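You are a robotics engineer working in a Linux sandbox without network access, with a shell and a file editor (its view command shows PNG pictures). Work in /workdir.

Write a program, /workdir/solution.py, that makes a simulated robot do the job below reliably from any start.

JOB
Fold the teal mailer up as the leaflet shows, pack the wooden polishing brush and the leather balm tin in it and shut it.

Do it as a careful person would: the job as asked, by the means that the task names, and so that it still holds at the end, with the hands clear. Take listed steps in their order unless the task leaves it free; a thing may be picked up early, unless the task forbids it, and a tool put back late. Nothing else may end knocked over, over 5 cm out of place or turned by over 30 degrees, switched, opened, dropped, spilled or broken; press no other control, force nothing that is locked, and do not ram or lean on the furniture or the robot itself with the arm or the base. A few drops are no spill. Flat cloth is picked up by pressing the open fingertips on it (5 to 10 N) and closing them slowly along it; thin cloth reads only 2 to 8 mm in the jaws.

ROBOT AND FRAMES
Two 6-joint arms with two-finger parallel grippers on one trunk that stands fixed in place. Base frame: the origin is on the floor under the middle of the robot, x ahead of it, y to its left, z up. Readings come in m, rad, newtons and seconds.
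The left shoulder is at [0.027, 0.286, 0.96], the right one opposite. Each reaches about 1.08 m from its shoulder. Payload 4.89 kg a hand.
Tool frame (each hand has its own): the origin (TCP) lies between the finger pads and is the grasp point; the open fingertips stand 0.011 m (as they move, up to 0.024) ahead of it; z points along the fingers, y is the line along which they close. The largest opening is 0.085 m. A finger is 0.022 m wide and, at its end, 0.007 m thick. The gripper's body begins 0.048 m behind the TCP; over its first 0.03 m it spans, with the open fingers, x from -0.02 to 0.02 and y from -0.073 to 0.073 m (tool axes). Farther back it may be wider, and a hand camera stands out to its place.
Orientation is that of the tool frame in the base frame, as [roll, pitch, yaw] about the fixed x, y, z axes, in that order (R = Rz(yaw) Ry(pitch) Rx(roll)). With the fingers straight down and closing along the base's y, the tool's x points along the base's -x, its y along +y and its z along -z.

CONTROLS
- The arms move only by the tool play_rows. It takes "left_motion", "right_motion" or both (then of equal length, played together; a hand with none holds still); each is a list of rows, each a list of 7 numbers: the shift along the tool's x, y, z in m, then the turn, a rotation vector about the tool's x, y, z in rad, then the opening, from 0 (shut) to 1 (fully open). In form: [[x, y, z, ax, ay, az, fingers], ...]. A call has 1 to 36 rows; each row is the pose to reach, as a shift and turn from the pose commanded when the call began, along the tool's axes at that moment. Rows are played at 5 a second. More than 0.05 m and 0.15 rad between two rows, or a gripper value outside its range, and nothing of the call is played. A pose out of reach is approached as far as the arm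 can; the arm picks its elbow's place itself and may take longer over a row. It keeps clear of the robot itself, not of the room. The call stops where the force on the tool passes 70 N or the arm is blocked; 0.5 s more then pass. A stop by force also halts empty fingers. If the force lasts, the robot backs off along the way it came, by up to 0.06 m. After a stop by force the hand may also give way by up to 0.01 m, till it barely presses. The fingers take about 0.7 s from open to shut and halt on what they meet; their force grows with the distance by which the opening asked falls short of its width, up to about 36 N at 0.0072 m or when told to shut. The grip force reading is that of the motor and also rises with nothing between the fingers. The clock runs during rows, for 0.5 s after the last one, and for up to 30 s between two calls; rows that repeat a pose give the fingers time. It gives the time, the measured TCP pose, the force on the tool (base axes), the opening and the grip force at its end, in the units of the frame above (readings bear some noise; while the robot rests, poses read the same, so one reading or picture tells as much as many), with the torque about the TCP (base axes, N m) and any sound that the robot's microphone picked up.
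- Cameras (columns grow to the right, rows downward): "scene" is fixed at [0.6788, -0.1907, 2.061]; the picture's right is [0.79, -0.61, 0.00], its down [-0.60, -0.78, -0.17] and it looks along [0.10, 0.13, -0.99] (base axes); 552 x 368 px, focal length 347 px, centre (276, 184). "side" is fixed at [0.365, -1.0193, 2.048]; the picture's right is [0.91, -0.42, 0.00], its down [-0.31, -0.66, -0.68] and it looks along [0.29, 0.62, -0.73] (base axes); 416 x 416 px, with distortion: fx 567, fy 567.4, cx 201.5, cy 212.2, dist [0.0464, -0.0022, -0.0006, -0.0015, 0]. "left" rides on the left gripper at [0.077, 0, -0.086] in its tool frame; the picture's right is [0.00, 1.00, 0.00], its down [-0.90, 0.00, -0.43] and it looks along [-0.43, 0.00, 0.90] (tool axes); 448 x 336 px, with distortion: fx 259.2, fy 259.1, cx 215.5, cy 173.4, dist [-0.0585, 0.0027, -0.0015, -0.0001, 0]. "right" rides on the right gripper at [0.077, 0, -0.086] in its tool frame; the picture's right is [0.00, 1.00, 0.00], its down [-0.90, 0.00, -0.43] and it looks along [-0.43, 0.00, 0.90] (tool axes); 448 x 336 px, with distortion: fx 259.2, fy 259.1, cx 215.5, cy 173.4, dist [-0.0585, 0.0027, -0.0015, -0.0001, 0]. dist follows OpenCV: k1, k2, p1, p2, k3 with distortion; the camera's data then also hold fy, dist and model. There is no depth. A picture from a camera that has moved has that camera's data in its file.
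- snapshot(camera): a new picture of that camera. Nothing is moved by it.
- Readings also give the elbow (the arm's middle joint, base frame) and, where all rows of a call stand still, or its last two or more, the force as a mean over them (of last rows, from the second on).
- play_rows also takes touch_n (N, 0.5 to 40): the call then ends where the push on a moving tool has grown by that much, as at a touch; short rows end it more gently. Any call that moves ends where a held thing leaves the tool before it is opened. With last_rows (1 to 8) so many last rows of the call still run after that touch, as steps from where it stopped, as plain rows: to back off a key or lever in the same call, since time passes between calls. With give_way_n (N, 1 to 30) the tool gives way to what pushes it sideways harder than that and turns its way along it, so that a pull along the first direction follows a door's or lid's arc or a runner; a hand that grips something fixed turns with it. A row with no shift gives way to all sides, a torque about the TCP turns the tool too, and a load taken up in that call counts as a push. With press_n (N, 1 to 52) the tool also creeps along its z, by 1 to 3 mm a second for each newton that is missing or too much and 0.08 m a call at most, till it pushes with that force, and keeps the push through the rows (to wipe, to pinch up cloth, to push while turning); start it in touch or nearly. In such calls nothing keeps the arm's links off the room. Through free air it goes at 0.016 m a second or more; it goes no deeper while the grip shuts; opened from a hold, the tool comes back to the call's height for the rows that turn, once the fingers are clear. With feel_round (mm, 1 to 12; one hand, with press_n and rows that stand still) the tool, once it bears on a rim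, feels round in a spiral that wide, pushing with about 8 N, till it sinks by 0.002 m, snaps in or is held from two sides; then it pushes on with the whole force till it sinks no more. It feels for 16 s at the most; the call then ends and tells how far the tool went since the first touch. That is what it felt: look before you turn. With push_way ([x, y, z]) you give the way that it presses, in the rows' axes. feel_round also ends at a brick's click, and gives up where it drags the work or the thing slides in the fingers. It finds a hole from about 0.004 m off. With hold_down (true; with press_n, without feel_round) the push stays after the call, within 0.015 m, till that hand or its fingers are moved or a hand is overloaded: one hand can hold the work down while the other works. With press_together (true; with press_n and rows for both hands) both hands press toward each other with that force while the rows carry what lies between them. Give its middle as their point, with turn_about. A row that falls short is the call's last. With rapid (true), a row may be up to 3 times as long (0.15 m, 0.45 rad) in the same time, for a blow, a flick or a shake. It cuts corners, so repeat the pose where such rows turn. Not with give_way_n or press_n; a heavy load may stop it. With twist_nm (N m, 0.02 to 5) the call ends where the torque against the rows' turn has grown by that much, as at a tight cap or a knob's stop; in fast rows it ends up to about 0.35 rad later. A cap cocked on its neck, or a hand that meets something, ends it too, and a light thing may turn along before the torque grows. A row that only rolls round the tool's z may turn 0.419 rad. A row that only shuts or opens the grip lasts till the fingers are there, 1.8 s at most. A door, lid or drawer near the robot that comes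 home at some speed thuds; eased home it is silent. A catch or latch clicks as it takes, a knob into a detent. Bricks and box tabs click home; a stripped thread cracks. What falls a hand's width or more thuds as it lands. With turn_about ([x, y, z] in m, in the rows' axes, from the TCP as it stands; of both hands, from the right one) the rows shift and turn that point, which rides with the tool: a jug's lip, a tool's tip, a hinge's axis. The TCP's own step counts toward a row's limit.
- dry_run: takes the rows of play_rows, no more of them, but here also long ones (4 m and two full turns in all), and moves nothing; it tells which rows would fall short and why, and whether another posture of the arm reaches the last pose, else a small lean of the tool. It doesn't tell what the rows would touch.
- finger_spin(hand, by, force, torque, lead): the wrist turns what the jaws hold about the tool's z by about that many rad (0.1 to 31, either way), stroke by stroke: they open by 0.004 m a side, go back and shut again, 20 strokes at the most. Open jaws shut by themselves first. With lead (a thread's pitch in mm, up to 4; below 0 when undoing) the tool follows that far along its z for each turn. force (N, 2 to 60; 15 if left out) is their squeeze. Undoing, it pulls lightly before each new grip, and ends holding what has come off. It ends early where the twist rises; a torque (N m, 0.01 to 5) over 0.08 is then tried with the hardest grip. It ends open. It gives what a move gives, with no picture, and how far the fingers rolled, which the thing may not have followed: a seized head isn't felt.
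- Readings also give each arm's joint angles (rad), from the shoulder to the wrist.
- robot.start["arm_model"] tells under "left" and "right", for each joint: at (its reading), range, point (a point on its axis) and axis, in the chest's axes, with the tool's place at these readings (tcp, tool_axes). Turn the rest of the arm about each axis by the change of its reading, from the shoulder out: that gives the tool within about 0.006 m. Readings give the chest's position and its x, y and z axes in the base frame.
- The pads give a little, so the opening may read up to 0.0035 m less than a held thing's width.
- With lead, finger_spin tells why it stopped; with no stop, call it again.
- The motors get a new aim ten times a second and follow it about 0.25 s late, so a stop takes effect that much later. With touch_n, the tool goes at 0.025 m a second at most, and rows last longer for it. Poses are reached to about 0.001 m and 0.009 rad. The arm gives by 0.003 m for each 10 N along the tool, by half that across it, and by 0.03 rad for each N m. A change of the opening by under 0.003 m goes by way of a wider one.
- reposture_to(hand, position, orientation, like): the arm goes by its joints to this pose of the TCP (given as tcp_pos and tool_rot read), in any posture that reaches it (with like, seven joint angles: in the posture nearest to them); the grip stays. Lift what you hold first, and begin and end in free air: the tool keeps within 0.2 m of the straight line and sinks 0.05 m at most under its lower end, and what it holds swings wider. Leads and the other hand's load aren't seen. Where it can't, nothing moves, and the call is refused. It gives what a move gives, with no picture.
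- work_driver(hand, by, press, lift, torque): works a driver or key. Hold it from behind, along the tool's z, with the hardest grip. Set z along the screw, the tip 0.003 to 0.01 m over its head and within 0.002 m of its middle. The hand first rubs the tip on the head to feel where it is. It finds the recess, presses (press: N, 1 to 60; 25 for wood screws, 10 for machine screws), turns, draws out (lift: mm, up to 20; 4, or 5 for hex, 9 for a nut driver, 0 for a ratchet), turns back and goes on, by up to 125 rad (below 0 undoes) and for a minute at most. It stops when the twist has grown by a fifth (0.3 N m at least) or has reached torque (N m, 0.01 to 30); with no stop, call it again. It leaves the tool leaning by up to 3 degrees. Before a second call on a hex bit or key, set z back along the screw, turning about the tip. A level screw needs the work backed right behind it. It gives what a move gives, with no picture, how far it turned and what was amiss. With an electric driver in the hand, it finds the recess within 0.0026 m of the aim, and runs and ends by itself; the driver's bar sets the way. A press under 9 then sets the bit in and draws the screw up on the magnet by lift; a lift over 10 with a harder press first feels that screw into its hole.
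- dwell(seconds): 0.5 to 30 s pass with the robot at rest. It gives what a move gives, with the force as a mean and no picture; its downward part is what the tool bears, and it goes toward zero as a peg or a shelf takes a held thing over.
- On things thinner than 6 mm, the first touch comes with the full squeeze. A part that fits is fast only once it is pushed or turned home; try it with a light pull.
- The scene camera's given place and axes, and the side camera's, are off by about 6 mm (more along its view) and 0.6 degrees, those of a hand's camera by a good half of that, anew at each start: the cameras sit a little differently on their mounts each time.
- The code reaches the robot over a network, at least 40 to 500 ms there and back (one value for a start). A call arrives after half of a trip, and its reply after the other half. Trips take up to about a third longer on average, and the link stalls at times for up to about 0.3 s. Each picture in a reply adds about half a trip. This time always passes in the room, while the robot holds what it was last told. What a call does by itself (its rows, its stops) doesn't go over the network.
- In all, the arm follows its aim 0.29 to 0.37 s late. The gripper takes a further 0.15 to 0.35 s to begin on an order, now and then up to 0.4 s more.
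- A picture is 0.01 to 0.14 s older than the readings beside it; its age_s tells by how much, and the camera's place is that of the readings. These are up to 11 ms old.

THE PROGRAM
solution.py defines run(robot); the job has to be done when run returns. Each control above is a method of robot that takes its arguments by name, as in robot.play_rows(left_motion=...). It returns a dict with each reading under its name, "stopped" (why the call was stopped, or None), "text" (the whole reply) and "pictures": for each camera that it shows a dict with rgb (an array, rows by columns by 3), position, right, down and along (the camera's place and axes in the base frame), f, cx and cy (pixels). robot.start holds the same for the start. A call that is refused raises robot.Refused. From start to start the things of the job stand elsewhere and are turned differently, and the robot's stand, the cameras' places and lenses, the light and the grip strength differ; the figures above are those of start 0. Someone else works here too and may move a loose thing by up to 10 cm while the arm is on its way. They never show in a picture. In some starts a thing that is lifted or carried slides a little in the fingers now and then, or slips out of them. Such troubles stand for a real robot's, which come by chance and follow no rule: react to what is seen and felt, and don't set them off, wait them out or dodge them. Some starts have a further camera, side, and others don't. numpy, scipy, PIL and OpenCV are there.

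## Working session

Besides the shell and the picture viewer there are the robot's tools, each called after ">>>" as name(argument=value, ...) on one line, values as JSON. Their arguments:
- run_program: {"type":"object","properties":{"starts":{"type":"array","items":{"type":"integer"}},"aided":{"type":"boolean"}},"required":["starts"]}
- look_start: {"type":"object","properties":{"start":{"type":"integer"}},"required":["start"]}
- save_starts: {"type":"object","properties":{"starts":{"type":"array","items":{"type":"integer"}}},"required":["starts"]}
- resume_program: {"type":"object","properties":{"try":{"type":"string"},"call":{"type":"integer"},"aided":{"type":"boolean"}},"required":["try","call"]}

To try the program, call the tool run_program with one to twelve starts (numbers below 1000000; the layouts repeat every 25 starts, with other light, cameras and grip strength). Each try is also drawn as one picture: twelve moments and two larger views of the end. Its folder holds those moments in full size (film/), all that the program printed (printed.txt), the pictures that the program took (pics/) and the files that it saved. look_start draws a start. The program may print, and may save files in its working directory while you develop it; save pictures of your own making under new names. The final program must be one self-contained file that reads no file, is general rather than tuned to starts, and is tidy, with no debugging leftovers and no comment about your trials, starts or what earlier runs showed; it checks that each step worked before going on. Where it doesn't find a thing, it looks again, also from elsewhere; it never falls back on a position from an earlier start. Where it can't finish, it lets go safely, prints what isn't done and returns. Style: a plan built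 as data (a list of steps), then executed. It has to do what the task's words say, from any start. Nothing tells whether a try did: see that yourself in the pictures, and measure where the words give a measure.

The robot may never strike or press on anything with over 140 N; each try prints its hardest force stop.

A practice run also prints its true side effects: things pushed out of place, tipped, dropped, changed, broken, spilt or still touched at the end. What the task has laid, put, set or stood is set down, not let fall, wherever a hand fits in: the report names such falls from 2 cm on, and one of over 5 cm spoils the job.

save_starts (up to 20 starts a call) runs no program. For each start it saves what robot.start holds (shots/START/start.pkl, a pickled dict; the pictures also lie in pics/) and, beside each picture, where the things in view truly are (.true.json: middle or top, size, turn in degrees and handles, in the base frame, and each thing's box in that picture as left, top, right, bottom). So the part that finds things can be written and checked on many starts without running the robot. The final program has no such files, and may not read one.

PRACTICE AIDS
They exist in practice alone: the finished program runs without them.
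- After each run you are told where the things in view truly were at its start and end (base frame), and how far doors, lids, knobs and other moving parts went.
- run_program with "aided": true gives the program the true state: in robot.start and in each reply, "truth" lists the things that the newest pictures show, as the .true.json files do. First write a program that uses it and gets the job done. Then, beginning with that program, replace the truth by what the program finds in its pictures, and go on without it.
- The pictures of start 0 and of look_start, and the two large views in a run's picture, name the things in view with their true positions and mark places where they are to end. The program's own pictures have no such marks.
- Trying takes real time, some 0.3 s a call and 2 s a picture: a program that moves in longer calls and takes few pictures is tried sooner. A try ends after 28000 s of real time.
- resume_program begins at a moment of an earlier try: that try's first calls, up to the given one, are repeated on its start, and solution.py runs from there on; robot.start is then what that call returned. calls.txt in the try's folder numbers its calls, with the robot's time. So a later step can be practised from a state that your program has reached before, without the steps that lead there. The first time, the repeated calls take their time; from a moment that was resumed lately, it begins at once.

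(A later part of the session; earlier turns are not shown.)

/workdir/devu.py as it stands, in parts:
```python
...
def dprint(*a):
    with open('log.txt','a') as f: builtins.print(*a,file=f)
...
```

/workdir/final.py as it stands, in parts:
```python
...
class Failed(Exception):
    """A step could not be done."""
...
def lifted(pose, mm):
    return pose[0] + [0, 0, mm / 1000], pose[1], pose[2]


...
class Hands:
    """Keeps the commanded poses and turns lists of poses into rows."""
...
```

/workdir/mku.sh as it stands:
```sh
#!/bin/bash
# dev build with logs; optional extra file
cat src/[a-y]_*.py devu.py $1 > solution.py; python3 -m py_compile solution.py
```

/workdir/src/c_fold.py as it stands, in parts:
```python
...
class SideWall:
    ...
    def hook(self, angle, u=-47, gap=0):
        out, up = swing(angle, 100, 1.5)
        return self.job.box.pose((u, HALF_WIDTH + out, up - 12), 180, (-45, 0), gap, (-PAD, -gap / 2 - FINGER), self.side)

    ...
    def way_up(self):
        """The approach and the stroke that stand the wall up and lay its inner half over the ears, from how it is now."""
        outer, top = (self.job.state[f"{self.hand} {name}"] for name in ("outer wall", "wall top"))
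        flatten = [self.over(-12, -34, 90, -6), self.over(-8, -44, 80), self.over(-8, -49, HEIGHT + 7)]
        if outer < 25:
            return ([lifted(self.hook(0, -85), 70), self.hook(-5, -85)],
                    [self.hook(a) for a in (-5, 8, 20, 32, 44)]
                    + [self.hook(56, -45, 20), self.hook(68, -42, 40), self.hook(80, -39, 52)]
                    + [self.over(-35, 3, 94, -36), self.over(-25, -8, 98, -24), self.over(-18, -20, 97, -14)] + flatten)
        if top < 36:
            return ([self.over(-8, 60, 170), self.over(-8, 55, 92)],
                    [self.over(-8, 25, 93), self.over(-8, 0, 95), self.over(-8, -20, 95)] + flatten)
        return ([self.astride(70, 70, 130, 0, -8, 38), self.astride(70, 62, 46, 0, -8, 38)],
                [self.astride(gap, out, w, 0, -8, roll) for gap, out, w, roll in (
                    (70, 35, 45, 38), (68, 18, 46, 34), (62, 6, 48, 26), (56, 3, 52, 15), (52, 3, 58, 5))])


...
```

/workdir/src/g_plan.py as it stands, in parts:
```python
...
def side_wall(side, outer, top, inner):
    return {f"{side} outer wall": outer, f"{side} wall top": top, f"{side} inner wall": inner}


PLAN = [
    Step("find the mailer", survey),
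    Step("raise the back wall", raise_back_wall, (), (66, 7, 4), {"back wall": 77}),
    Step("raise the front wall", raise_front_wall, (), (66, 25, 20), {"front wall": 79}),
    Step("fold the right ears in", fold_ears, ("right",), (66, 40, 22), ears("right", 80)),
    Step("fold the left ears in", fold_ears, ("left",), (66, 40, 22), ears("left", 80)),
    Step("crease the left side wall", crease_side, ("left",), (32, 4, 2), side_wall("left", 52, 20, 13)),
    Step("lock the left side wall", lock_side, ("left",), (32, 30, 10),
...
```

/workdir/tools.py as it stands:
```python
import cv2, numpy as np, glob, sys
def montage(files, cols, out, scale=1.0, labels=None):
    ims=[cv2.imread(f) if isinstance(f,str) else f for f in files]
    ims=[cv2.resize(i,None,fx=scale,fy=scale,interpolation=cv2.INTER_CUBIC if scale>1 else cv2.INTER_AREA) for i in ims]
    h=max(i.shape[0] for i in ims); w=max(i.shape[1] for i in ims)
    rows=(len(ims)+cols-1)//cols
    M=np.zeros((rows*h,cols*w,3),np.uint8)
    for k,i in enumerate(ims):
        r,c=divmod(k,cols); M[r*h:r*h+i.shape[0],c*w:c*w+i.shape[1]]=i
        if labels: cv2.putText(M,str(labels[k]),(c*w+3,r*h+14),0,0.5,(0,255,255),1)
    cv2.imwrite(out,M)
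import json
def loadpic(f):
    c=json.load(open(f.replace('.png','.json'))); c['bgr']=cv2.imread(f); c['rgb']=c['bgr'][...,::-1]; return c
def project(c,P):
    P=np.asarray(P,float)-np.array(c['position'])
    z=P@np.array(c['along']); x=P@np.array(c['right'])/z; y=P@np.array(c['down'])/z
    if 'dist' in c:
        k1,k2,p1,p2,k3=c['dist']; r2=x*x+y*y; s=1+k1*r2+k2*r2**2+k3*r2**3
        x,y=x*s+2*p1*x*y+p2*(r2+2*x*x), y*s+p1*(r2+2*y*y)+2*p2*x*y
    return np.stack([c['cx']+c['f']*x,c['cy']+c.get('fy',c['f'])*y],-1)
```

>>> run_program(starts=[100,101,103,112,113,114], aided=true)

```text
start 100: the program ran to its end; ended at 484 s after 212 calls; force stops 0; side effects: none; picture: runs/038_start100/film.png
truly, at the start (base frame, m): teal mailer middle [0.723, -0.018, 0.821], turned -75.0 degrees; wooden polishing brush middle [0.771, -0.364, 0.834], turned -119.0 degrees; teal mailer inside top [0.726, -0.017, 0.823], turned -75.0 degrees; leather balm tin middle [0.752, 0.274, 0.832], turned -93.0 degrees; teal mailer right front ear middle [0.664, -0.166, 0.821], turned to -0.0 degrees (shut 90.0, open 0.0); teal mailer left front ear middle [0.599, 0.083, 0.821], turned to -0.0 degrees (shut 90.0, open 0.0); teal mailer front wall middle [0.63, -0.042, 0.821], turned to 0.0 degrees (shut 90.0, open 0.0); teal mailer left inner wall middle [0.671, 0.179, 0.821], turned to 0.0 degrees (shut 90.0, open 0.0); teal mailer left wall top middle [0.68, 0.146, 0.821], turned to 0.0 degrees (shut 90.0, open 0.0); teal mailer right outer wall middle [0.757, -0.149, 0.821], turned to 0.0 degrees (shut 90.0, open 0.0); teal mailer right wall top middle [0.766, -0.182, 0.821], turned to 0.0 degrees (shut 90.0, open 0.0); teal mailer right inner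 wall middle [0.774, -0.216, 0.821], turned to 0.0 degrees (shut 90.0, open 0.0); teal mailer left outer wall middle [0.688, 0.113, 0.821], turned to 0.0 degrees (shut 90.0, open 0.0); teal mailer left back ear middle [0.781, 0.13, 0.821], turned to 0.0 degrees (shut 90.0, open 0.0); teal mailer right back ear middle [0.846, -0.119, 0.821], turned to 0.0 degrees (shut 90.0, open 0.0); teal mailer back wall middle [0.815, 0.006, 0.821], turned to -0.0 degrees (shut 90.0, open 0.0)
truly, at the end (base frame, m): teal mailer middle [0.675, -0.046, 0.821], turned -89.0 degrees; wooden polishing brush middle [0.68, -0.021, 0.837], turned -37.0 degrees; teal mailer inside top [0.679, -0.046, 0.823], turned -89.0 degrees; leather balm tin middle [0.698, -0.083, 0.835], turned -128.0 degrees; teal mailer left wall top middle [0.674, 0.054, 0.884], turned to 91.9 degrees (shut 90.0, open 0.0); teal mailer right wall top middle [0.675, -0.146, 0.884], turned to 91.7 degrees (shut 90.0, open 0.0); teal mailer left front ear middle [0.637, 0.054, 0.853], turned to 89.5 degrees (shut 90.0, open 0.0); teal mailer right front ear middle [0.638, -0.146, 0.853], turned to 89.5 degrees (shut 90.0, open 0.0); teal mailer left lid wing middle [0.674, 0.041, 0.859], turned to 101.3 degrees (shut 90.0, open 0.0); teal mailer left outer wall middle [0.674, 0.057, 0.853], turned to 89.6 degrees (shut 90.0, open 0.0); teal mailer right lid wing middle [0.675, -0.133, 0.859], turned to 101.3 degrees (shut 90.0, open 0.0); teal mailer left inner wall middle [0.674, 0.05, 0.853], turned to 87.5 degrees (shut 90.0, open 0.0); teal mailer lid middle [0.675, -0.046, 0.882], turned to 90.9 degrees (shut 90.0, open 0.0); teal mailer right outer wall middle [0.675, -0.15, 0.853], turned to 89.6 degrees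 (shut 90.0, open 0.0); teal mailer right inner wall middle [0.675, -0.142, 0.853], turned to 87.7 degrees (shut 90.0, open 0.0); teal mailer front wall middle [0.609, -0.047, 0.853], turned to 86.7 degrees (shut 90.0, open 0.0)
truly, parts that move: teal mailer right front ear turns from 90 (shut) to 0 (open) degrees: -0 at the start, -2.4 to 155 on the way, 89.5 at the end; teal mailer left front ear turns from 90 (shut) to 0 (open) degrees: -0 at the start, -2.4 to 155.6 on the way, 89.5 at the end; teal mailer front wall turns from 90 (shut) to 0 (open) degrees: 0 at the start, -4.7 to 135.6 on the way, 86.7 at the end; teal mailer left inner wall turns from 90 (shut) to 0 (open) degrees: 0 at the start, 0 to 109.6 on the way, 87.5 at the end; teal mailer left wall top turns from 90 (shut) to 0 (open) degrees: 0 at the start, 0 to 98.1 on the way, 91.9 at the end; teal mailer right outer wall turns from 90 (shut) to 0 (open) degrees: 0 at the start, 0 to 90.4 on the way, 89.6 at the end; teal mailer right wall top turns from 90 (shut) to 0 (open) degrees: 0 at the start, 0 to 98.2 on the way, 91.7 at the end; teal mailer right inner wall turns from 90 (shut) to 0 (open) degrees: 0 at the start, 0 to 109.3 on the way, 87.7 at the end
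The mailer is folded, packed and shut.

start 101: the program ran to its end; ended at 503 s after 214 calls; force stops 0; side effects: none; picture: runs/038_start101/film.png
truly, at the start (base frame, m): teal mailer middle [0.76, -0.09, 0.821], turned -103.0 degrees; wooden polishing brush middle [0.844, -0.354, 0.834], turned -106.0 degrees; teal mailer inside top [0.764, -0.091, 0.823], turned -103.0 degrees; leather balm tin middle [0.8, 0.32, 0.832], turned -95.0 degrees; teal mailer right front ear middle [0.638, -0.193, 0.821], turned to -0.0 degrees (shut 90.0, open 0.0); teal mailer right inner wall middle [0.712, -0.289, 0.821], turned to 0.0 degrees (shut 90.0, open 0.0); teal mailer right wall top middle [0.72, -0.255, 0.821], turned to 0.0 degrees (shut 90.0, open 0.0); teal mailer right outer wall middle [0.728, -0.222, 0.821], turned to 0.0 degrees (shut 90.0, open 0.0); teal mailer right back ear middle [0.821, -0.237, 0.821], turned to 0.0 degrees (shut 90.0, open 0.0); teal mailer front wall middle [0.667, -0.068, 0.821], turned to 0.0 degrees (shut 90.0, open 0.0); teal mailer left front ear middle [0.698, 0.057, 0.821], turned to -0.0 degrees (shut 90.0, open 0.0); teal mailer back wall middle [0.853, -0.113, 0.821], turned to -0.0 degrees (shut 90.0, open 0.0); teal mailer right lid wing middle [0.918, -0.247, 0.821], turned to 0.0 degrees (shut 90.0, open 0.0); lace drawer middle [0.76, -0.217, 0.686], slid to 0.0 (shut 0.0, open 0.36); teal mailer left inner wall middle [0.807, 0.108, 0.821], turned to 0.0 degrees (shut 90.0, open 0.0)
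truly, at the end (base frame, m): teal mailer middle [0.676, -0.047, 0.821], turned -89.0 degrees; wooden polishing brush middle [0.679, -0.023, 0.837], turned -37.0 degrees; teal mailer inside top [0.68, -0.047, 0.823], turned -89.0 degrees; leather balm tin middle [0.702, -0.083, 0.835], turned -131.0 degrees; teal mailer left wall top middle [0.674, 0.053, 0.884], turned to 91.2 degrees (shut 90.0, open 0.0); teal mailer right wall top middle [0.677, -0.147, 0.884], turned to 91.6 degrees (shut 90.0, open 0.0); teal mailer left front ear middle [0.637, 0.053, 0.854], turned to 89.5 degrees (shut 90.0, open 0.0); teal mailer right front ear middle [0.64, -0.148, 0.854], turned to 89.5 degrees (shut 90.0, open 0.0); teal mailer left lid wing middle [0.674, 0.04, 0.859], turned to 101.5 degrees (shut 90.0, open 0.0); teal mailer right lid wing middle [0.677, -0.134, 0.859], turned to 101.6 degrees (shut 90.0, open 0.0); teal mailer left outer wall middle [0.674, 0.057, 0.853], turned to 89.6 degrees (shut 90.0, open 0.0); teal mailer left inner wall middle [0.674, 0.049, 0.853], turned to 88.1 degrees (shut 90.0, open 0.0); teal mailer right outer wall middle [0.677, -0.15, 0.853], turned to 89.6 degrees (shut 90.0, open 0.0); teal mailer right inner wall middle [0.677, -0.143, 0.853], turned to 87.7 degrees (shut 90.0, open 0.0); teal mailer lid middle [0.676, -0.047, 0.882], turned to 90.9 degrees (shut 90.0, open 0.0); teal mailer front wall middle [0.609, -0.048, 0.853], turned to 85.6 degrees (shut 90.0, open 0.0)
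truly, parts that move: teal mailer right front ear turns from 90 (shut) to 0 (open) degrees: -0 at the start, -0 to 150.5 on the way, 89.5 at the end; teal mailer right inner wall turns from 90 (shut) to 0 (open) degrees: 0 at the start, 0 to 109 on the way, 87.7 at the end; teal mailer right wall top turns from 90 (shut) to 0 (open) degrees: 0 at the start, 0 to 98.6 on the way, 91.6 at the end; teal mailer right outer wall turns from 90 (shut) to 0 (open) degrees: 0 at the start, 0 to 90.4 on the way, 89.6 at the end; teal mailer right back ear turns from 90 (shut) to 0 (open) degrees: 0 at the start, -0.5 to 152.7 on the way, 89.6 at the end; teal mailer front wall turns from 90 (shut) to 0 (open) degrees: 0 at the start, -4.3 to 134 on the way, 85.6 at the end; teal mailer left front ear turns from 90 (shut) to 0 (open) degrees: -0 at the start, -0 to 156.9 on the way, 89.5 at the end; teal mailer back wall turns from 90 (shut) to 0 (open) degrees: -0 at the start, -0.9 to 140.3 on the way, 91.2 at the end
The mailer is folded, packed and shut.

start 103: the program ran to its end; ended at 472 s after 217 calls; force stops 0; side effects: none; picture: runs/038_start103/film.png
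truly, at the start (base frame, m): teal mailer middle [0.746, -0.016, 0.821], turned -118.0 degrees; wooden polishing brush middle [0.742, -0.357, 0.834], turned -74.0 degrees; teal mailer inside top [0.75, -0.018, 0.823], turned -118.0 degrees; leather balm tin middle [0.774, 0.289, 0.832], turned -94.0 degrees; teal mailer right inner wall middle [0.65, -0.196, 0.821], turned to 0.0 degrees (shut 90.0, open 0.0); teal mailer right wall top middle [0.666, -0.166, 0.821], turned to 0.0 degrees (shut 90.0, open 0.0); teal mailer right front ear middle [0.602, -0.085, 0.821], turned to -0.0 degrees (shut 90.0, open 0.0); teal mailer right outer wall middle [0.682, -0.135, 0.821], turned to 0.0 degrees (shut 90.0, open 0.0); teal mailer left front ear middle [0.724, 0.142, 0.821], turned to -0.0 degrees (shut 90.0, open 0.0); teal mailer front wall middle [0.662, 0.029, 0.821], turned to 0.0 degrees (shut 90.0, open 0.0); teal mailer right back ear middle [0.768, -0.174, 0.821], turned to 0.0 degrees (shut 90.0, open 0.0); teal mailer left outer wall middle [0.81, 0.103, 0.821], turned to 0.0 degrees (shut 90.0, open 0.0); teal mailer left wall top middle [0.826, 0.134, 0.821], turned to 0.0 degrees (shut 90.0, open 0.0); teal mailer left inner wall middle [0.843, 0.164, 0.821], turned to 0.0 degrees (shut 90.0, open 0.0); teal mailer right lid wing middle [0.86, -0.208, 0.821], turned to 0.0 degrees (shut 90.0, open 0.0); teal mailer back wall middle [0.83, -0.061, 0.821], turned to -0.0 degrees (shut 90.0, open 0.0)
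truly, at the end (base frame, m): teal mailer middle [0.674, -0.047, 0.821], turned -89.0 degrees; wooden polishing brush middle [0.678, -0.022, 0.837], turned -37.0 degrees; teal mailer inside top [0.678, -0.047, 0.823], turned -89.0 degrees; leather balm tin middle [0.697, -0.083, 0.835], turned -129.0 degrees; teal mailer right wall top middle [0.675, -0.147, 0.884], turned to 91.5 degrees (shut 90.0, open 0.0); teal mailer left wall top middle [0.673, 0.053, 0.885], turned to 85.2 degrees (shut 90.0, open 0.0); teal mailer right front ear middle [0.638, -0.148, 0.853], turned to 89.5 degrees (shut 90.0, open 0.0); teal mailer left front ear middle [0.636, 0.053, 0.853], turned to 89.5 degrees (shut 90.0, open 0.0); teal mailer right lid wing middle [0.675, -0.135, 0.859], turned to 101.3 degrees (shut 90.0, open 0.0); teal mailer left lid wing middle [0.673, 0.04, 0.859], turned to 101.2 degrees (shut 90.0, open 0.0); teal mailer right outer wall middle [0.675, -0.151, 0.853], turned to 89.6 degrees (shut 90.0, open 0.0); teal mailer right inner wall middle [0.675, -0.144, 0.853], turned to 87.8 degrees (shut 90.0, open 0.0); teal mailer left inner wall middle [0.673, 0.049, 0.854], turned to 94.1 degrees (shut 90.0, open 0.0); teal mailer left outer wall middle [0.673, 0.056, 0.853], turned to 89.6 degrees (shut 90.0, open 0.0); teal mailer lid middle [0.674, -0.047, 0.882], turned to 90.9 degrees (shut 90.0, open 0.0); teal mailer front wall middle [0.608, -0.048, 0.853], turned to 87.2 degrees (shut 90.0, open 0.0)
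truly, parts that move: teal mailer right inner wall turns from 90 (shut) to 0 (open) degrees: 0 at the start, 0 to 109.2 on the way, 87.8 at the end; teal mailer right wall top turns from 90 (shut) to 0 (open) degrees: 0 at the start, 0 to 94.2 on the way, 91.5 at the end; teal mailer right front ear turns from 90 (shut) to 0 (open) degrees: -0 at the start, -2.1 to 154.4 on the way, 89.5 at the end; teal mailer right outer wall turns from 90 (shut) to 0 (open) degrees: 0 at the start, -0.1 to 90.4 on the way, 89.6 at the end; teal mailer left front ear turns from 90 (shut) to 0 (open) degrees: -0 at the start, -2.1 to 155.4 on the way, 89.5 at the end; teal mailer front wall turns from 90 (shut) to 0 (open) degrees: 0 at the start, -4.4 to 135.4 on the way, 87.2 at the end; teal mailer right back ear turns from 90 (shut) to 0 (open) degrees: 0 at the start, -0.7 to 152.9 on the way, 89.6 at the end; teal mailer left outer wall turns from 90 (shut) to 0 (open) degrees: 0 at the start, 0 to 95.8 on the way, 89.6 at the end
The mailer is folded, packed and shut.

start 112: the program ran to its end; ended at 424 s after 213 calls; force stops 0; side effects: none; picture: runs/038_start112/film.png
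truly, at the start (base frame, m): teal mailer middle [0.763, -0.035, 0.821], turned -58.0 degrees; wooden polishing brush middle [0.749, -0.339, 0.834], turned -98.0 degrees; teal mailer inside top [0.766, -0.033, 0.823], turned -58.0 degrees; leather balm tin middle [0.803, 0.273, 0.832], turned -79.0 degrees; teal mailer right front ear middle [0.75, -0.194, 0.821], turned to -0.0 degrees (shut 90.0, open 0.0); teal mailer front wall middle [0.682, -0.085, 0.821], turned to 0.0 degrees (shut 90.0, open 0.0); teal mailer left inner wall middle [0.655, 0.139, 0.821], turned to 0.0 degrees (shut 90.0, open 0.0); teal mailer left wall top middle [0.673, 0.11, 0.821], turned to 0.0 degrees (shut 90.0, open 0.0); teal mailer right wall top middle [0.852, -0.179, 0.821], turned to 0.0 degrees (shut 90.0, open 0.0); teal mailer right outer wall middle [0.834, -0.15, 0.821], turned to 0.0 degrees (shut 90.0, open 0.0); teal mailer right inner wall middle [0.87, -0.209, 0.821], turned to 0.0 degrees (shut 90.0, open 0.0); teal mailer left front ear middle [0.615, 0.025, 0.821], turned to -0.0 degrees (shut 90.0, open 0.0); teal mailer left outer wall middle [0.692, 0.08, 0.821], turned to 0.0 degrees (shut 90.0, open 0.0); yellow polishing cloth middle [0.741, -0.625, 0.842]; teal mailer left back ear middle [0.775, 0.124, 0.821], turned to 0.0 degrees (shut 90.0, open 0.0); lace drawer middle [0.76, -0.217, 0.686], slid to 0.0 (shut 0.0, open 0.36)
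truly, at the end (base frame, m): teal mailer middle [0.677, -0.048, 0.821], turned -89.0 degrees; wooden polishing brush middle [0.682, -0.024, 0.839], turned -37.0 degrees; teal mailer inside top [0.681, -0.048, 0.823], turned -89.0 degrees; leather balm tin middle [0.701, -0.087, 0.835], turned -119.0 degrees; teal mailer left wall top middle [0.676, 0.053, 0.885], turned to 86.7 degrees (shut 90.0, open 0.0); teal mailer right wall top middle [0.678, -0.148, 0.884], turned to 91.7 degrees (shut 90.0, open 0.0); teal mailer right front ear middle [0.641, -0.148, 0.853], turned to 89.6 degrees (shut 90.0, open 0.0); teal mailer left front ear middle [0.64, 0.052, 0.853], turned to 89.6 degrees (shut 90.0, open 0.0); teal mailer left lid wing middle [0.676, 0.04, 0.859], turned to 100.9 degrees (shut 90.0, open 0.0); teal mailer right lid wing middle [0.677, -0.135, 0.859], turned to 101.0 degrees (shut 90.0, open 0.0); teal mailer left outer wall middle [0.676, 0.056, 0.853], turned to 89.6 degrees (shut 90.0, open 0.0); teal mailer left inner wall middle [0.676, 0.049, 0.854], turned to 92.6 degrees (shut 90.0, open 0.0); teal mailer right outer wall middle [0.678, -0.151, 0.853], turned to 89.6 degrees (shut 90.0, open 0.0); teal mailer right inner wall middle [0.678, -0.144, 0.853], turned to 87.6 degrees (shut 90.0, open 0.0); teal mailer lid middle [0.677, -0.048, 0.882], turned to 90.9 degrees (shut 90.0, open 0.0); teal mailer front wall middle [0.612, -0.048, 0.853], turned to 88.1 degrees (shut 90.0, open 0.0)
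truly, parts that move: teal mailer right front ear turns from 90 (shut) to 0 (open) degrees: -0 at the start, -2.3 to 157.7 on the way, 89.6 at the end; teal mailer front wall turns from 90 (shut) to 0 (open) degrees: 0 at the start, -4.6 to 135.6 on the way, 88.1 at the end; teal mailer left inner wall turns from 90 (shut) to 0 (open) degrees: 0 at the start, 0 to 113.2 on the way, 92.6 at the end; teal mailer left wall top turns from 90 (shut) to 0 (open) degrees: 0 at the start, 0 to 89.4 on the way, 86.7 at the end; teal mailer right wall top turns from 90 (shut) to 0 (open) degrees: 0 at the start, -0.1 to 94.4 on the way, 91.7 at the end; teal mailer right outer wall turns from 90 (shut) to 0 (open) degrees: 0 at the start, 0 to 90.4 on the way, 89.6 at the end; teal mailer right inner wall turns from 90 (shut) to 0 (open) degrees: 0 at the start, 0 to 110.6 on the way, 87.6 at the end; teal mailer left front ear turns from 90 (shut) to 0 (open) degrees: -0 at the start, -2.3 to 157.9 on the way, 89.6 at the end
The mailer is folded, packed and shut.

start 113: the program ran to its end; ended at 430 s after 209 calls; force stops 0; side effects: none; picture: runs/038_start113/film.png
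truly, at the start (base frame, m): teal mailer middle [0.714, -0.06, 0.821], turned -98.0 degrees; wooden polishing brush middle [0.765, -0.376, 0.834], turned -109.0 degrees; teal mailer inside top [0.718, -0.06, 0.823], turned -98.0 degrees; leather balm tin middle [0.768, 0.291, 0.832], turned -84.0 degrees; teal mailer left front ear middle [0.64, 0.081, 0.821], turned to -0.0 degrees (shut 90.0, open 0.0); teal mailer right front ear middle [0.603, -0.174, 0.821], turned to -0.0 degrees (shut 90.0, open 0.0); teal mailer right inner wall middle [0.685, -0.262, 0.821], turned to 0.0 degrees (shut 90.0, open 0.0); teal mailer right wall top middle [0.69, -0.228, 0.821], turned to 0.0 degrees (shut 90.0, open 0.0); teal mailer left wall top middle [0.739, 0.108, 0.821], turned to 0.0 degrees (shut 90.0, open 0.0); teal mailer left inner wall middle [0.744, 0.142, 0.821], turned to 0.0 degrees (shut 90.0, open 0.0); teal mailer left outer wall middle [0.734, 0.074, 0.821], turned to 0.0 degrees (shut 90.0, open 0.0); teal mailer front wall middle [0.62, -0.046, 0.821], turned to 0.0 degrees (shut 90.0, open 0.0); teal mailer right outer wall middle [0.695, -0.193, 0.821], turned to 0.0 degrees (shut 90.0, open 0.0); teal mailer right back ear middle [0.789, -0.201, 0.821], turned to 0.0 degrees (shut 90.0, open 0.0); teal mailer left back ear middle [0.826, 0.054, 0.821], turned to 0.0 degrees (shut 90.0, open 0.0)
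truly, at the end (base frame, m): teal mailer middle [0.675, -0.044, 0.821], turned -89.0 degrees; wooden polishing brush middle [0.68, -0.021, 0.837], turned -38.0 degrees; teal mailer inside top [0.679, -0.044, 0.823], turned -89.0 degrees; leather balm tin middle [0.7, -0.083, 0.835], turned -119.0 degrees; teal mailer left wall top middle [0.674, 0.056, 0.884], turned to 91.6 degrees (shut 90.0, open 0.0); teal mailer right wall top middle [0.676, -0.144, 0.884], turned to 91.5 degrees (shut 90.0, open 0.0); teal mailer left front ear middle [0.637, 0.056, 0.853], turned to 89.5 degrees (shut 90.0, open 0.0); teal mailer right front ear middle [0.639, -0.145, 0.853], turned to 89.5 degrees (shut 90.0, open 0.0); teal mailer left lid wing middle [0.674, 0.043, 0.859], turned to 101.0 degrees (shut 90.0, open 0.0); teal mailer right lid wing middle [0.675, -0.132, 0.859], turned to 101.0 degrees (shut 90.0, open 0.0); teal mailer left outer wall middle [0.674, 0.059, 0.853], turned to 89.6 degrees (shut 90.0, open 0.0); teal mailer left inner wall middle [0.674, 0.052, 0.853], turned to 87.8 degrees (shut 90.0, open 0.0); teal mailer lid middle [0.675, -0.044, 0.882], turned to 90.9 degrees (shut 90.0, open 0.0); teal mailer right outer wall middle [0.676, -0.148, 0.853], turned to 89.6 degrees (shut 90.0, open 0.0); teal mailer right inner wall middle [0.676, -0.141, 0.853], turned to 87.9 degrees (shut 90.0, open 0.0); teal mailer front wall middle [0.609, -0.045, 0.853], turned to 86.9 degrees (shut 90.0, open 0.0)
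truly, parts that move: teal mailer left front ear turns from 90 (shut) to 0 (open) degrees: -0 at the start, -2.2 to 154.8 on the way, 89.5 at the end; teal mailer right front ear turns from 90 (shut) to 0 (open) degrees: -0 at the start, -2.2 to 155.5 on the way, 89.5 at the end; teal mailer right inner wall turns from 90 (shut) to 0 (open) degrees: 0 at the start, 0 to 109.7 on the way, 87.9 at the end; teal mailer right wall top turns from 90 (shut) to 0 (open) degrees: 0 at the start, 0 to 98.1 on the way, 91.5 at the end; teal mailer left wall top turns from 90 (shut) to 0 (open) degrees: 0 at the start, 0 to 98.3 on the way, 91.6 at the end; teal mailer left inner wall turns from 90 (shut) to 0 (open) degrees: 0 at the start, 0 to 104.9 on the way, 87.8 at the end; teal mailer left outer wall turns from 90 (shut) to 0 (open) degrees: 0 at the start, 0 to 96 on the way, 89.6 at the end; teal mailer front wall turns from 90 (shut) to 0 (open) degrees: 0 at the start, -4.6 to 135.5 on the way, 86.9 at the end
The mailer is folded, packed and shut.

start 114: the program ran to its end; ended at 255 s after 131 calls; force stops 1, the hardest at 70 N; side effects: none; picture: runs/038_start114/film.png
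truly, at the start (base frame, m): teal mailer middle [0.735, -0.012, 0.821], turned -62.0 degrees; wooden polishing brush middle [0.828, -0.391, 0.834], turned -126.0 degrees; teal mailer inside top [0.739, -0.011, 0.823], turned -62.0 degrees; leather balm tin middle [0.774, 0.295, 0.832], turned -51.0 degrees; teal mailer left inner wall middle [0.638, 0.167, 0.821], turned to 0.0 degrees (shut 90.0, open 0.0); teal mailer left wall top middle [0.655, 0.137, 0.821], turned to 0.0 degrees (shut 90.0, open 0.0); teal mailer left front ear middle [0.591, 0.056, 0.821], turned to -0.0 degrees (shut 90.0, open 0.0); teal mailer left outer wall middle [0.671, 0.106, 0.821], turned to 0.0 degrees (shut 90.0, open 0.0); teal mailer left back ear middle [0.757, 0.146, 0.821], turned to 0.0 degrees (shut 90.0, open 0.0); yellow polishing cloth middle [0.741, -0.625, 0.842]
truly, at the end (base frame, m): teal mailer middle [0.626, -0.048, 0.821], turned -90.0 degrees; wooden polishing brush middle [0.828, -0.391, 0.834], turned -126.0 degrees; teal mailer inside top [0.63, -0.048, 0.823], turned -90.0 degrees; leather balm tin middle [0.774, 0.295, 0.832], turned -51.0 degrees; teal mailer left inner wall middle [0.626, 0.129, 0.89], turned to 1.2 degrees (shut 90.0, open 0.0); teal mailer left front ear middle [0.58, 0.058, 0.858], turned to 78.1 degrees (shut 90.0, open 0.0); teal mailer right front ear middle [0.58, -0.154, 0.858], turned to 78.2 degrees (shut 90.0, open 0.0); teal mailer left wall top middle [0.626, 0.104, 0.866], turned to 1.2 degrees (shut 90.0, open 0.0); teal mailer left lid wing middle [0.73, 0.067, 0.942], turned to 7.6 degrees (shut 90.0, open 0.0); teal mailer right lid wing middle [0.732, -0.164, 0.941], turned to -0.0 degrees (shut 90.0, open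 0.0); teal mailer front wall middle [0.553, -0.048, 0.851], turned to 73.4 degrees (shut 90.0, open 0.0); teal mailer left outer wall middle [0.626, 0.079, 0.843], turned to 41.9 degrees (shut 90.0, open 0.0); teal mailer tuck flap middle [0.762, -0.049, 1.025], turned to -0.1 degrees (shut 90.0, open 0.0); teal mailer left back ear middle [0.674, 0.058, 0.859], turned to 76.6 degrees (shut 90.0, open 0.0); teal mailer right back ear middle [0.673, -0.155, 0.859], turned to 77.3 degrees (shut 90.0, open 0.0); teal mailer lid middle [0.732, -0.049, 0.94], turned to 0.1 degrees (shut 90.0, open 0.0)
truly, parts that move: teal mailer left inner wall turns from 90 (shut) to 0 (open) degrees: 0 at the start, -0.1 to 4 on the way, 1.2 at the end; teal mailer left wall top turns from 90 (shut) to 0 (open) degrees: 0 at the start, -0.1 to 4.4 on the way, 1.2 at the end; teal mailer left front ear turns from 90 (shut) to 0 (open) degrees: -0 at the start, -2.3 to 151.7 on the way, 78.1 at the end; teal mailer left outer wall turns from 90 (shut) to 0 (open) degrees: 0 at the start, 0 to 87.2 on the way, 41.9 at the end; teal mailer left back ear turns from 90 (shut) to 0 (open) degrees: 0 at the start, -9 to 150.2 on the way, 76.6 at the end; teal mailer right front ear turns from 90 (shut) to 0 (open) degrees: -0 at the start, -2.3 to 153.5 on the way, 78.2 at the end; teal mailer right outer wall turns from 90 (shut) to 0 (open) degrees: 0 at the start, 0 to 0.4 on the way, 0 at the end; teal mailer right wall top turns from 90 (shut) to 0 (open) degrees: 0 at the start, 0 to 0.1 on the way, -0 at the end
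Trying to crease the left side wall: stopped in row 12 (right hand): the force on the tool passed its limit at 70 N (the readings are from after the stop); the left wall top stands at 2 degrees.
Trying to crease the left side wall: the left wall top stands at 1 degrees.
Trying to crease the left side wall: the left wall top stands at -0 degrees.
Trying to crease the left side wall: the left wall top stands at -1 degrees.
Trying to crease the left side wall: the left wall top stands at -0 degrees.
Not done: crease the left side wall, lock the left side wall, lock the right side wall, fold the left wing in, fold the right wing in, crease the tuck flap, pack the polishing brush, pack the balm tin, shut the lid.
```

```bash
cd /workdir; grep -n "" runs/038_start114/log.txt | tail -n +28 | cut -c1-230 | head -40; echo; for s in 100 101; do sed -n '/on ears/,/^down/p' runs/038_start$s/log.txt | cut -c1-200; done; for d in runs/038_start* runs/033_start*; do echo $d $(grep -B1 "^flat" $d/log.txt | head -2 | sed 's/TRUE.*//' | tr '\n' ' ' | cut -c1-150); done
```

```text
28:rel t=131 L [0, 0, 0] R [0, 1, 31] l[1, 2, 0] r[3, 1, 15] w 0 0  TRUE [-1, 0, 1],1 F=74 B=73 lfe=78 lw=8 rfe=79 rbe=78
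29:ear t=136 L [-1, 0, 1] R [-1, -1, 31] r[3, 1, 15] w 0 0  TRUE [-1, 0, 1],1 F=74 B=74 lfe=78 lbe=150 lw=8 rfe=79 rbe=78
30:rel t=138 L [0, 0, 0] R [1, 1, 30] r[3, 1, 15] w 0 0  TRUE [-1, 0, 1],1 F=74 B=73 lfe=78 lbe=77 lw=8 rfe=79 rbe=78
31:== look6 t=142 662,-41,-6.5 a=0.84 F=73 B=74 lfe=79 lbe=80 rfe=78 rbe=78  TRUE [-1, 0, 1],1 F=74 lfe=78 lbe=77 lw=8 rfe=79 rbe=78
32:== look7 t=154 627,-39,0.1 a=0.87 F=73 B=72 lfe=79 lbe=80 rfe=79 rbe=79  TRUE [1, 2, 1],0 F=74 lfe=78 lbe=77 lw=8 rfe=78 rbe=78
33:held t=159 L [0, 0, 0] R [-2, -1, 30] r[1, 0, 13] w 0 0  TRUE [-1, 0, 1],-0 F=74 B=71 lfe=78 rfe=78 rbe=78
34:   STOP stopped in row 12 (right hand): the force on the tool passed its limit at 70 N (the readings are from after the stop); the commanded pose is now the measured one [0. 1. 0.] [-2.  1.  8.]
35:== look8 t=171 633,-49,-1.9 a=0.89 F=72 B=71 lfe=79 lbe=81 low=44 rfe=78 rbe=80  TRUE [6, -10, 1],-2 F=73 lfe=78 lbe=77 lw=8 low=42 rfe=78 rbe=77
36:== look9 t=182 626,-48,-0.2 a=0.88 F=73 B=71 lfe=79 lbe=81 low=43 rfe=78 rbe=80  TRUE [0, 1, 1],0 F=73 lfe=78 lbe=77 lw=8 low=42 rfe=78 rbe=77
37:held t=187 L [0, 0, 0] R [-4, -2, 31] r[1, 1, 14] w 52 0  TRUE [-1, 0, 1],0 F=73 B=70 lfe=78 lbe=77 lw=8 low=42 rfe=78 rbe=77
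38:flat t=189 L [0, 0, -1] R [-3, -2, 32] r[1, 1, 14] w 52 0  TRUE [-1, 0, 1],0 F=73 B=70 lfe=78 lbe=77 lw=8 low=42 rfe=78 rbe=77
39:== look10 t=199 626,-48,-0.2 a=0.87 F=72 B=71 lfe=79 lbe=81 low=43 rfe=78 rbe=81  TRUE [-1, 0, 1],0 F=73 lfe=78 lbe=77 lw=8 low=42 rfe=78 rbe=77
40:held t=207 L [0, 0, 0] R [-5, 0, 31] r[2, 1, 15] w 52 0  TRUE [-1, 0, 1],0 F=73 B=70 lfe=78 lbe=77 lw=8 low=42 rfe=78 rbe=77
41:flat t=209 L [1, 0, 0] R [-5, 0, 30] r[2, 1, 15] w 52 0  TRUE [-1, 0, 1],0 F=73 B=70 lfe=78 lbe=77 lw=8 low=42 rfe=78 rbe=77
42:== look11 t=218 626,-48,-0.2 a=0.88 F=72 B=71 lfe=79 lbe=81 low=43 rfe=78 rbe=80  TRUE [-1, 0, 1],0 F=73 lfe=78 lbe=77 lw=8 low=42 rfe=78 rbe=77
43:held t=226 L [0, 0, 0] R [-4, -2, 31] r[2, -2, 15] w 52 0  TRUE [-1, 0, 1],0 F=73 B=70 lfe=78 lbe=77 lw=8 low=42 rfe=78 rbe=77
44:flat t=228 L [0, -1, 1] R [-4, -1, 32] r[2, -2, 15] w 52 0  TRUE [-1, 0, 1],0 F=73 B=70 lfe=78 lbe=77 lw=8 low=42 rfe=78 rbe=77
45:== look12 t=236 626,-48,-0.2 a=0.87 F=73 B=71 lfe=79 lbe=81 low=43 rfe=78 rbe=81  TRUE [0, 0, 1],0 F=73 lfe=78 lbe=77 lw=8 low=42 rfe=78 rbe=77
46:held t=244 L [0, 0, 0] R [-2, 2, 29] r[1, 1, 12] w 52 0  TRUE [0, 0, 1],0 F=73 B=70 lfe=78 lbe=77 lw=8 low=42 rfe=78 rbe=77
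47:flat t=246 L [1, 0, 0] R [-2, 2, 29] r[1, 1, 12] w 52 0  TRUE [0, 0, 1],0 F=73 B=70 lfe=78 lbe=77 lw=8 low=42 rfe=78 rbe=77
48:== look13 t=255 626,-48,-0.2 a=0.88 F=73 B=71 lfe=79 lbe=81 low=43 rfe=78 rbe=80  TRUE [0, 0, 1],0 F=73 lfe=78 lbe=77 lw=8 low=42 rfe=78 rbe=77

on ears t=212 L [0, 0, 0] R [0, 0, 6] w 52 39  TRUE [0, 1, 1],0 lfe=87 lbe=87 lw=7 low=52 lwt=23 liw=11 rfe=80 rbe=78
  . t=213 L [0, 0, 0] R [0, 0, 8] r[0, 0, 3] w 52 39  TRUE [0, 1, 2],0 lfe=88 lbe=87 lw=7 low=52 lwt=23 liw=11 rfe=80 rbe=78
held t=213 L [0, 0, 0] R [0, 0, 8] r[0, 0, 3] w 52 39  TRUE [0, 1, 2],0 lfe=88 lbe=87 lw=7 low=52 lwt=23 liw=11 rfe=80 rbe=78
  . t=215 L [0, 1, 2] R [0, 1, 7] r[0, -1, 3] w 52 39  TRUE [0, 1, 1],0 F=91 lfe=90 lbe=90 lw=6 low=90 lwt=62 liw=22 rfe=80 rbe=78
flat t=215 L [0, 1, 2] R [0, 1, 7] r[0, -1, 3] w 52 39  TRUE [0, 1, 1],0 F=91 lfe=90 lbe=90 lw=6 low=90 lwt=62 liw=22 rfe=80 rbe=78
  . t=218 L [-1, 0, 2] R [1, 0, 7] r[0, -1, 3] w 52 39  TRUE [1, 1, 1],-1 B=90 lfe=90 lbe=90 lw=6 low=88 lwt=98 liw=34 rfe=78 rbe=77
down t=218 L [-1, 0, 2] R [1, 0, 7] r[0, -1, 3] w 52 39  TRUE [1, 1, 1],-1 B=90 lfe=90 lbe=90 lw=6 low=88 lwt=98 liw=34 rfe=78 rbe=77
on ears t=230 L [0, 0, 0] R [0, 0, 4] r[0, 0, 3] w 52 40  TRUE [0, 1, 1],-0 lfe=81 lbe=85 lw=8 low=49 lwt=23 liw=12 rfe=78 rbe=79
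  . t=231 L [0, 0, 0] R [0, -1, 6] r[1, 0, 5] w 52 40  TRUE [0, 1, 1],-0 lfe=81 lbe=85 lw=8 low=49 lwt=23 liw=12 rfe=78 rbe=79
  . t=233 L [0, 0, 0] R [0, -1, 8] r[1, 0, 6] w 52 41  TRUE [0, 1, 1],-0 lfe=82 lbe=86 lw=7 low=49 lwt=23 liw=12 rfe=78 rbe=79
held t=233 L [0, 0, 0] R [0, -1, 8] r[1, 0, 6] w 52 41  TRUE [0, 1, 1],-0 lfe=82 lbe=86 lw=7 low=49 lwt=23 liw=12 rfe=78 rbe=79
  . t=235 L [0, 1, 2] R [0, 0, 7] l[2, -2, 0] r[1, 0, 6] w 52 41  TRUE [0, 1, 1],-0 F=84 lfe=90 lbe=90 lw=7 low=90 lwt=64 liw=25 rfe=78 rbe=79
flat t=235 L [0, 1, 2] R [0, 0, 7] l[2, -2, 0] r[1, 0, 6] w 52 41  TRUE [0, 1, 1],-0 F=84 lfe=90 lbe=90 lw=7 low=90 lwt=64 liw=25 rfe=78 rbe=79
  . t=239 L [-1, -1, 2] R [0, -1, 7] l[2, -3, -1] r[1, 0, 5] w 52 42  TRUE [1, 2, 1],-1 B=90 lfe=90 lbe=90 lw=7 low=90 lwt=94 liw=36 rfe=77 rbe=79
down t=239 L [-1, -1, 2] R [0, -1, 7] l[2, -3, -1] r[1, 0, 5] w 52 42  TRUE [1, 2, 1],-1 B=90 lfe=90 lbe=90 lw=7 low=90 lwt=94 liw=36 rfe=77 rbe=79
runs/038_start100 held t=180 L [0, 0, 0] R [-3, 0, 30] r[1, 0, 14] w 0 0 flat t=184 L [-1, -2, 5] R [2, 2, 30] l[-1, 0, 2] r[3, 0, 14] w 54 0
runs/038_start101 held t=201 L [0, 0, -1] R [-5, -1, 32] l[1, 0, 2] r[-2, -1, 15] w 0 0 flat t=206 L [0, 0, 5] R [-2, -1, 32] l[0, -3, 3] r[0, 0, 15] w 55 0
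runs/038_start103 held t=182 L [0, 0, 0] R [-4, -3, 31] l[-2, 1, 0] r[4, -1, 12] w 0 0 flat t=187 L [-2, -1, 5] R [1, 0, 30] l[2, 0, 3] r[6, 0, 12] w 54 0
runs/038_start112 held t=163 L [0, 0, 0] R [-3, -1, 31] r[3, 1, 11] w 0 0 flat t=167 L [1, 0, 4] R [4, 1, 31] l[3, -1, 2] r[5, 1, 12] w 55 0
runs/038_start113 held t=162 L [0, 0, 0] R [-5, -1, 30] l[-2, 1, 0] r[2, 1, 13] w 0 0 flat t=166 L [-1, -1, 5] R [2, 2, 31] l[-1, 0, 4] r[3, 1, 14] w 54 0
runs/038_start114 held t=187 L [0, 0, 0] R [-4, -2, 31] r[1, 1, 14] w 52 0 flat t=189 L [0, 0, -1] R [-3, -2, 32] r[1, 1, 14] w 52 0
runs/033_start10 held t=161 L [0, 0, 0] R [-5, 0, 30] r[1, 1, 14] w 0 0 flat t=165 L [-2, 0, 4] R [0, 1, 29] l[0, 1, 3] r[3, 1, 14] w 54 0
runs/033_start11 held t=181 L [0, 0, 0] R [-4, 0, 29] r[1, 1, 13] w 0 0 flat t=186 L [-2, 0, 3] R [3, 0, 27] l[0, -1, 2] r[3, 1, 13] w 55 0
runs/033_start13 held t=167 L [0, 0, 0] R [0, 1, 28] l[0, 2, 0] r[2, 0, 13] w 0 0 flat t=171 L [-3, 0, 5] R [4, 3, 27] l[-1, -1, 2] r[3, 0, 13] w 54 0
runs/033_start14 held t=166 L [0, 0, 0] R [-3, 0, 30] r[1, 0, 14] w 0 0 flat t=170 L [-2, 0, 4] R [3, 2, 29] l[0, -2, 1] r[3, 0, 14] w 54 0
runs/033_start15 held t=156 L [0, 0, 0] R [-3, 1, 34] l[0, 1, 2] r[4, 2, 15] w 0 0 flat t=160 L [-1, -1, 5] R [4, 3, 33] r[6, 2, 15] w 55 0
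runs/033_start17 held t=150 L [0, 0, 0] R [-4, 0, 31] r[1, 0, 14] w 0 0 flat t=154 L [-1, -1, 5] R [0, 1, 30] l[0, 0, 3] r[3, 0, 14] w 54 0
runs/033_start18 held t=172 L [0, 0, 0] R [-2, 1, 32] r[2, 1, 14] w 0 0 flat t=176 L [-1, 0, 5] R [2, 2, 32] l[-1, 0, 3] r[3, 1, 14] w 54 0
runs/033_start3 held t=164 L [0, 0, 0] R [-3, 1, 28] r[2, 0, 13] w 0 0 flat t=168 L [-2, -1, 5] R [4, 2, 27] l[-1, 0, 4] r[4, 0, 14] w 53 0
runs/033_start4 held t=164 L [0, 0, 0] R [-4, 0, 31] l[-1, 2, 0] r[2, 0, 14] w 0 0 flat t=169 L [-3, -1, 5] R [3, 1, 30] l[-1, -2, 3] r[4, 0, 14] w 54 0
runs/033_start6 held t=188 L [0, 0, 0] R [-4, -2, 30] r[1, -1, 15] w 0 0 flat t=193 L [0, 0, 5] R [0, 0, 31] l[1, -1, 4] r[3, -1, 15] w 55 0
runs/033_start7 held t=163 L [0, 0, 0] R [-3, 1, 32] r[1, 1, 15] w 0 0 flat t=167 L [-1, -1, 4] R [0, 2, 32] l[-2, -1, 4] r[2, 0, 15] w 55 0
runs/033_start9 held t=168 L [0, 0, 0] R [-4, 2, 30] r[0, 2, 14] w 0 0 flat t=174 L [-1, 0, 4] R [2, 0, 29] l[0, -2, 2] r[2, 1, 14] w 56 0
```

```bash
cd /workdir; cat > t41.py <<'E'
import sys
for d,a,b in (('036_start100',170,262),('038_start100',170,250),('036_start101',185,262),('038_start101',190,262)):
    L=[l.split() for l in open(f'runs/{d}/calls.txt')]; T=[float(l[1]) for l in L]
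    print(d,' '.join(f"{'S' if l[3][0]=='s' else 'D' if l[3][0]=='d' else ''}{t-p:.1f}" +(f'@{t:.0f}#{l[0]}' if l[3][0]=='s' else '') for l,t,p in zip(L[1:],T[1:],T) if a<t<b))
E
python3 t41.py; ls runs/036_start101/film; python3 - <<'E'
from tools import montage
import glob
f=['runs/036_start100/film/06_187s.png','runs/036_start100/film/07_241s.png']+sorted(glob.glob('runs/036_start101/film/0[67]*'))
montage(f,2,'v/m.png',1.0)
E
```

```text
036_start100 3.1 S0.2@173#78 S0.5@173#79 4.0 1.6 4.3 D3.9 2.6 1.8 2.5 S0.2@194#87 S0.5@195#88 5.4 6.8 1.5 1.6 2.8 3.9 3.9 2.4 3.8 1.8 12.6 1.4 1.5 1.6 1.5 1.2 4.1 2.5 1.9 2.4 S0.2@260#109 S0.5@260#110
038_start100 3.2 S0.3@173#78 S0.5@174#79 4.2 1.6 4.4 D3.8 2.8 1.9 2.5 S0.5@195#87 S0.5@196#88 5.5 10.3 1.5 2.2 3.0 3.4 2.0 2.9 1.8 2.6 2.4 S0.4@234#100 S0.4@234#101 7.4 2.4 1.8 3.0 S0.3@249#106 S0.4@250#107
036_start101 4.4 1.7 1.7 4.5 D4.0 1.9 1.8 2.4 S0.4@208#88 S0.9@209#89 5.3 9.6 2.2 2.2 3.6 4.0 2.8 1.3 S0.4@240#98 S0.7@241#99 7.9 4.4 1.8 1.7 2.3
038_start101 2.0 2.2 S0.6@194#84 S0.8@195#85 4.4 1.8 4.4 D4.0 2.8 1.8 3.3 S0.4@218#93 S0.6@219#94 6.3 4.7 1.7 1.6 2.4 3.2 3.4 2.1 3.3 1.9 2.7 2.4 S0.5@255#107 S0.7@256#108
00_0s.png
01_17s.png
02_42s.png
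03_75s.png
04_100s.png
05_130s.png
06_170s.png
07_224s.png
08_278s.png
09_366s.png
10_444s.png
11_535s.png
```

View /workdir/v/m.png

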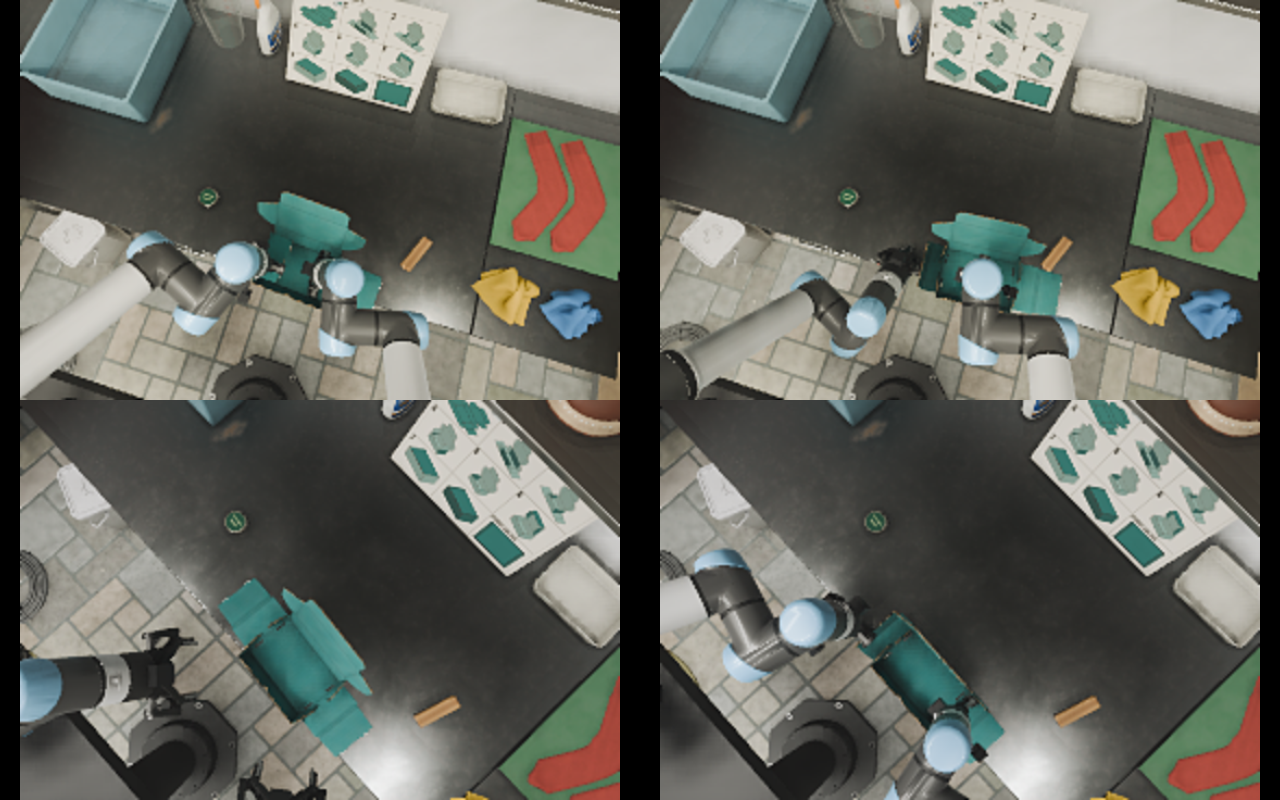

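```bash
cd /workdir; for d in runs/03[3458]_start*; do grep "^== look" $d/log.txt | grep -m1 "lwt=" | sed 's/TRUE.*low/T low/; s/.*a=/a=/' | grep -o "low=[0-9]*\|lwt=[0-9]*\|liw=[0-9]*" | cut -d= -f2 | tr '\n' ',' ; echo -n " "; done; echo
python3 - <<'E'
def sub(f,a,b):
    s=open(f).read(); assert s.count(a)==1,(f,a,s.count(a)); open(f,'w').write(s.replace(a,b))
sub('src/c_fold.py','''        outer, top = (self.job.state[f"{self.hand} {name}"] for name in ("outer wall", "wall top"))
''','''        outer, top, inner = (self.job.state[f"{self.hand} {name}"] for name in ("outer wall", "wall top", "inner wall"))
''')
sub('src/c_fold.py','''        if outer < 25:
            return ([lifted(self.hook(0, -85), 70), self.hook(-5, -85)],
                    [self.hook(a) for a in (-5, 8, 20, 32, 44)]
''','''        if outer + top + inner < 74:
            first = -5 if outer < 38 else 20
            return ([lifted(self.hook(first + 5, -85), 70), self.hook(first, -85)],
                    [self.hook(a) for a in (-5, 8, 20, 32, 44) if a >= first]
''')
sub('src/g_plan.py','side_wall("left", 52, 20, 13)),','side_wall("left", 52, 20, 13), 11),')
E
```

```text
52,20,13,51,20,14, 53,21,13,52,22,13, 53,21,14,52,21,15, 52,21,13,51,20,15, 52,21,13,52,21,14, 52,21,13,51,21,14, 52,21,13,51,22,13, 52,19,12,51,20,12, 52,20,13,52,23,11, 53,21,13,52,23,12, 52,20,13,52,23,12, 53,20,12,52,23,11, 52,21,14,52,19,16, 51,19,13,51,19,14, 52,19,13,52,22,10, 53,20,13,52,21,13, 52,20,13,51,23,12, 52,21,13,52,22,13, 52,20,13,51,22,11, 53,20,13,52,21,14, 52,19,13,51,23,11, 53,19,12,51,22,12, 52,20,13,52,21,12, 52,20,12,51,22,12, 52,20,14,51,21,14, 52,20,13,51,20,14, 52,19,13,52,22,12, 52,20,13,52,24,10, 52,20,13,51,22,11, 52,20,13,51,23,11, 53,21,13,52,23,12, 52,20,13,52,22,12, 52,20,13,52,22,12, 53,20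,13,52,22,13,  
```

```bash
cd /workdir; cat > inj2.py <<'E'

_play=Hands.play
def _wrap(k,step):
    act=step.action; done=[]
    def action(job,*a):
        rng=np.random.default_rng(int(job.robot.start['left_tcp_pos'][0]*1e4)*31+k)
        if done or rng.uniform()>0.6: return act(job,*a)
        done.append(1); n=[0]; first=rng.integers(2,{1:8,2:4,3:5,4:5,5:3,6:8,7:7,8:5,9:5,10:5,13:6}[k]); f=rng.uniform(.25,.9)
        def play(rows,options):
            n[0]+=1
            if n[0]>=first and len(rows)>=4:
                m=max(1,int(f*len(rows))); del job.hands.play
                _play(job.hands,rows[:m],options); job.log(f'INJECT {step.what} call {n[0]} row {m}/{len(rows)}')
                raise Failed('inj')
            return _play(job.hands,rows,options)
        job.hands.play=play
        try: act(job,*a)
        finally: job.hands.__dict__.pop('play',None)
    return step._replace(action=action)
for _k in (*range(1,11),13): PLAN[_k]=_wrap(_k,PLAN[_k])
_print=print
def print(*a): dprint('PRINT',*a); _print(*[x[:60] for x in a]) if not a[0].startswith('Trying') else None
E
./mku.sh inj2.py
```

```text
(no output)
```

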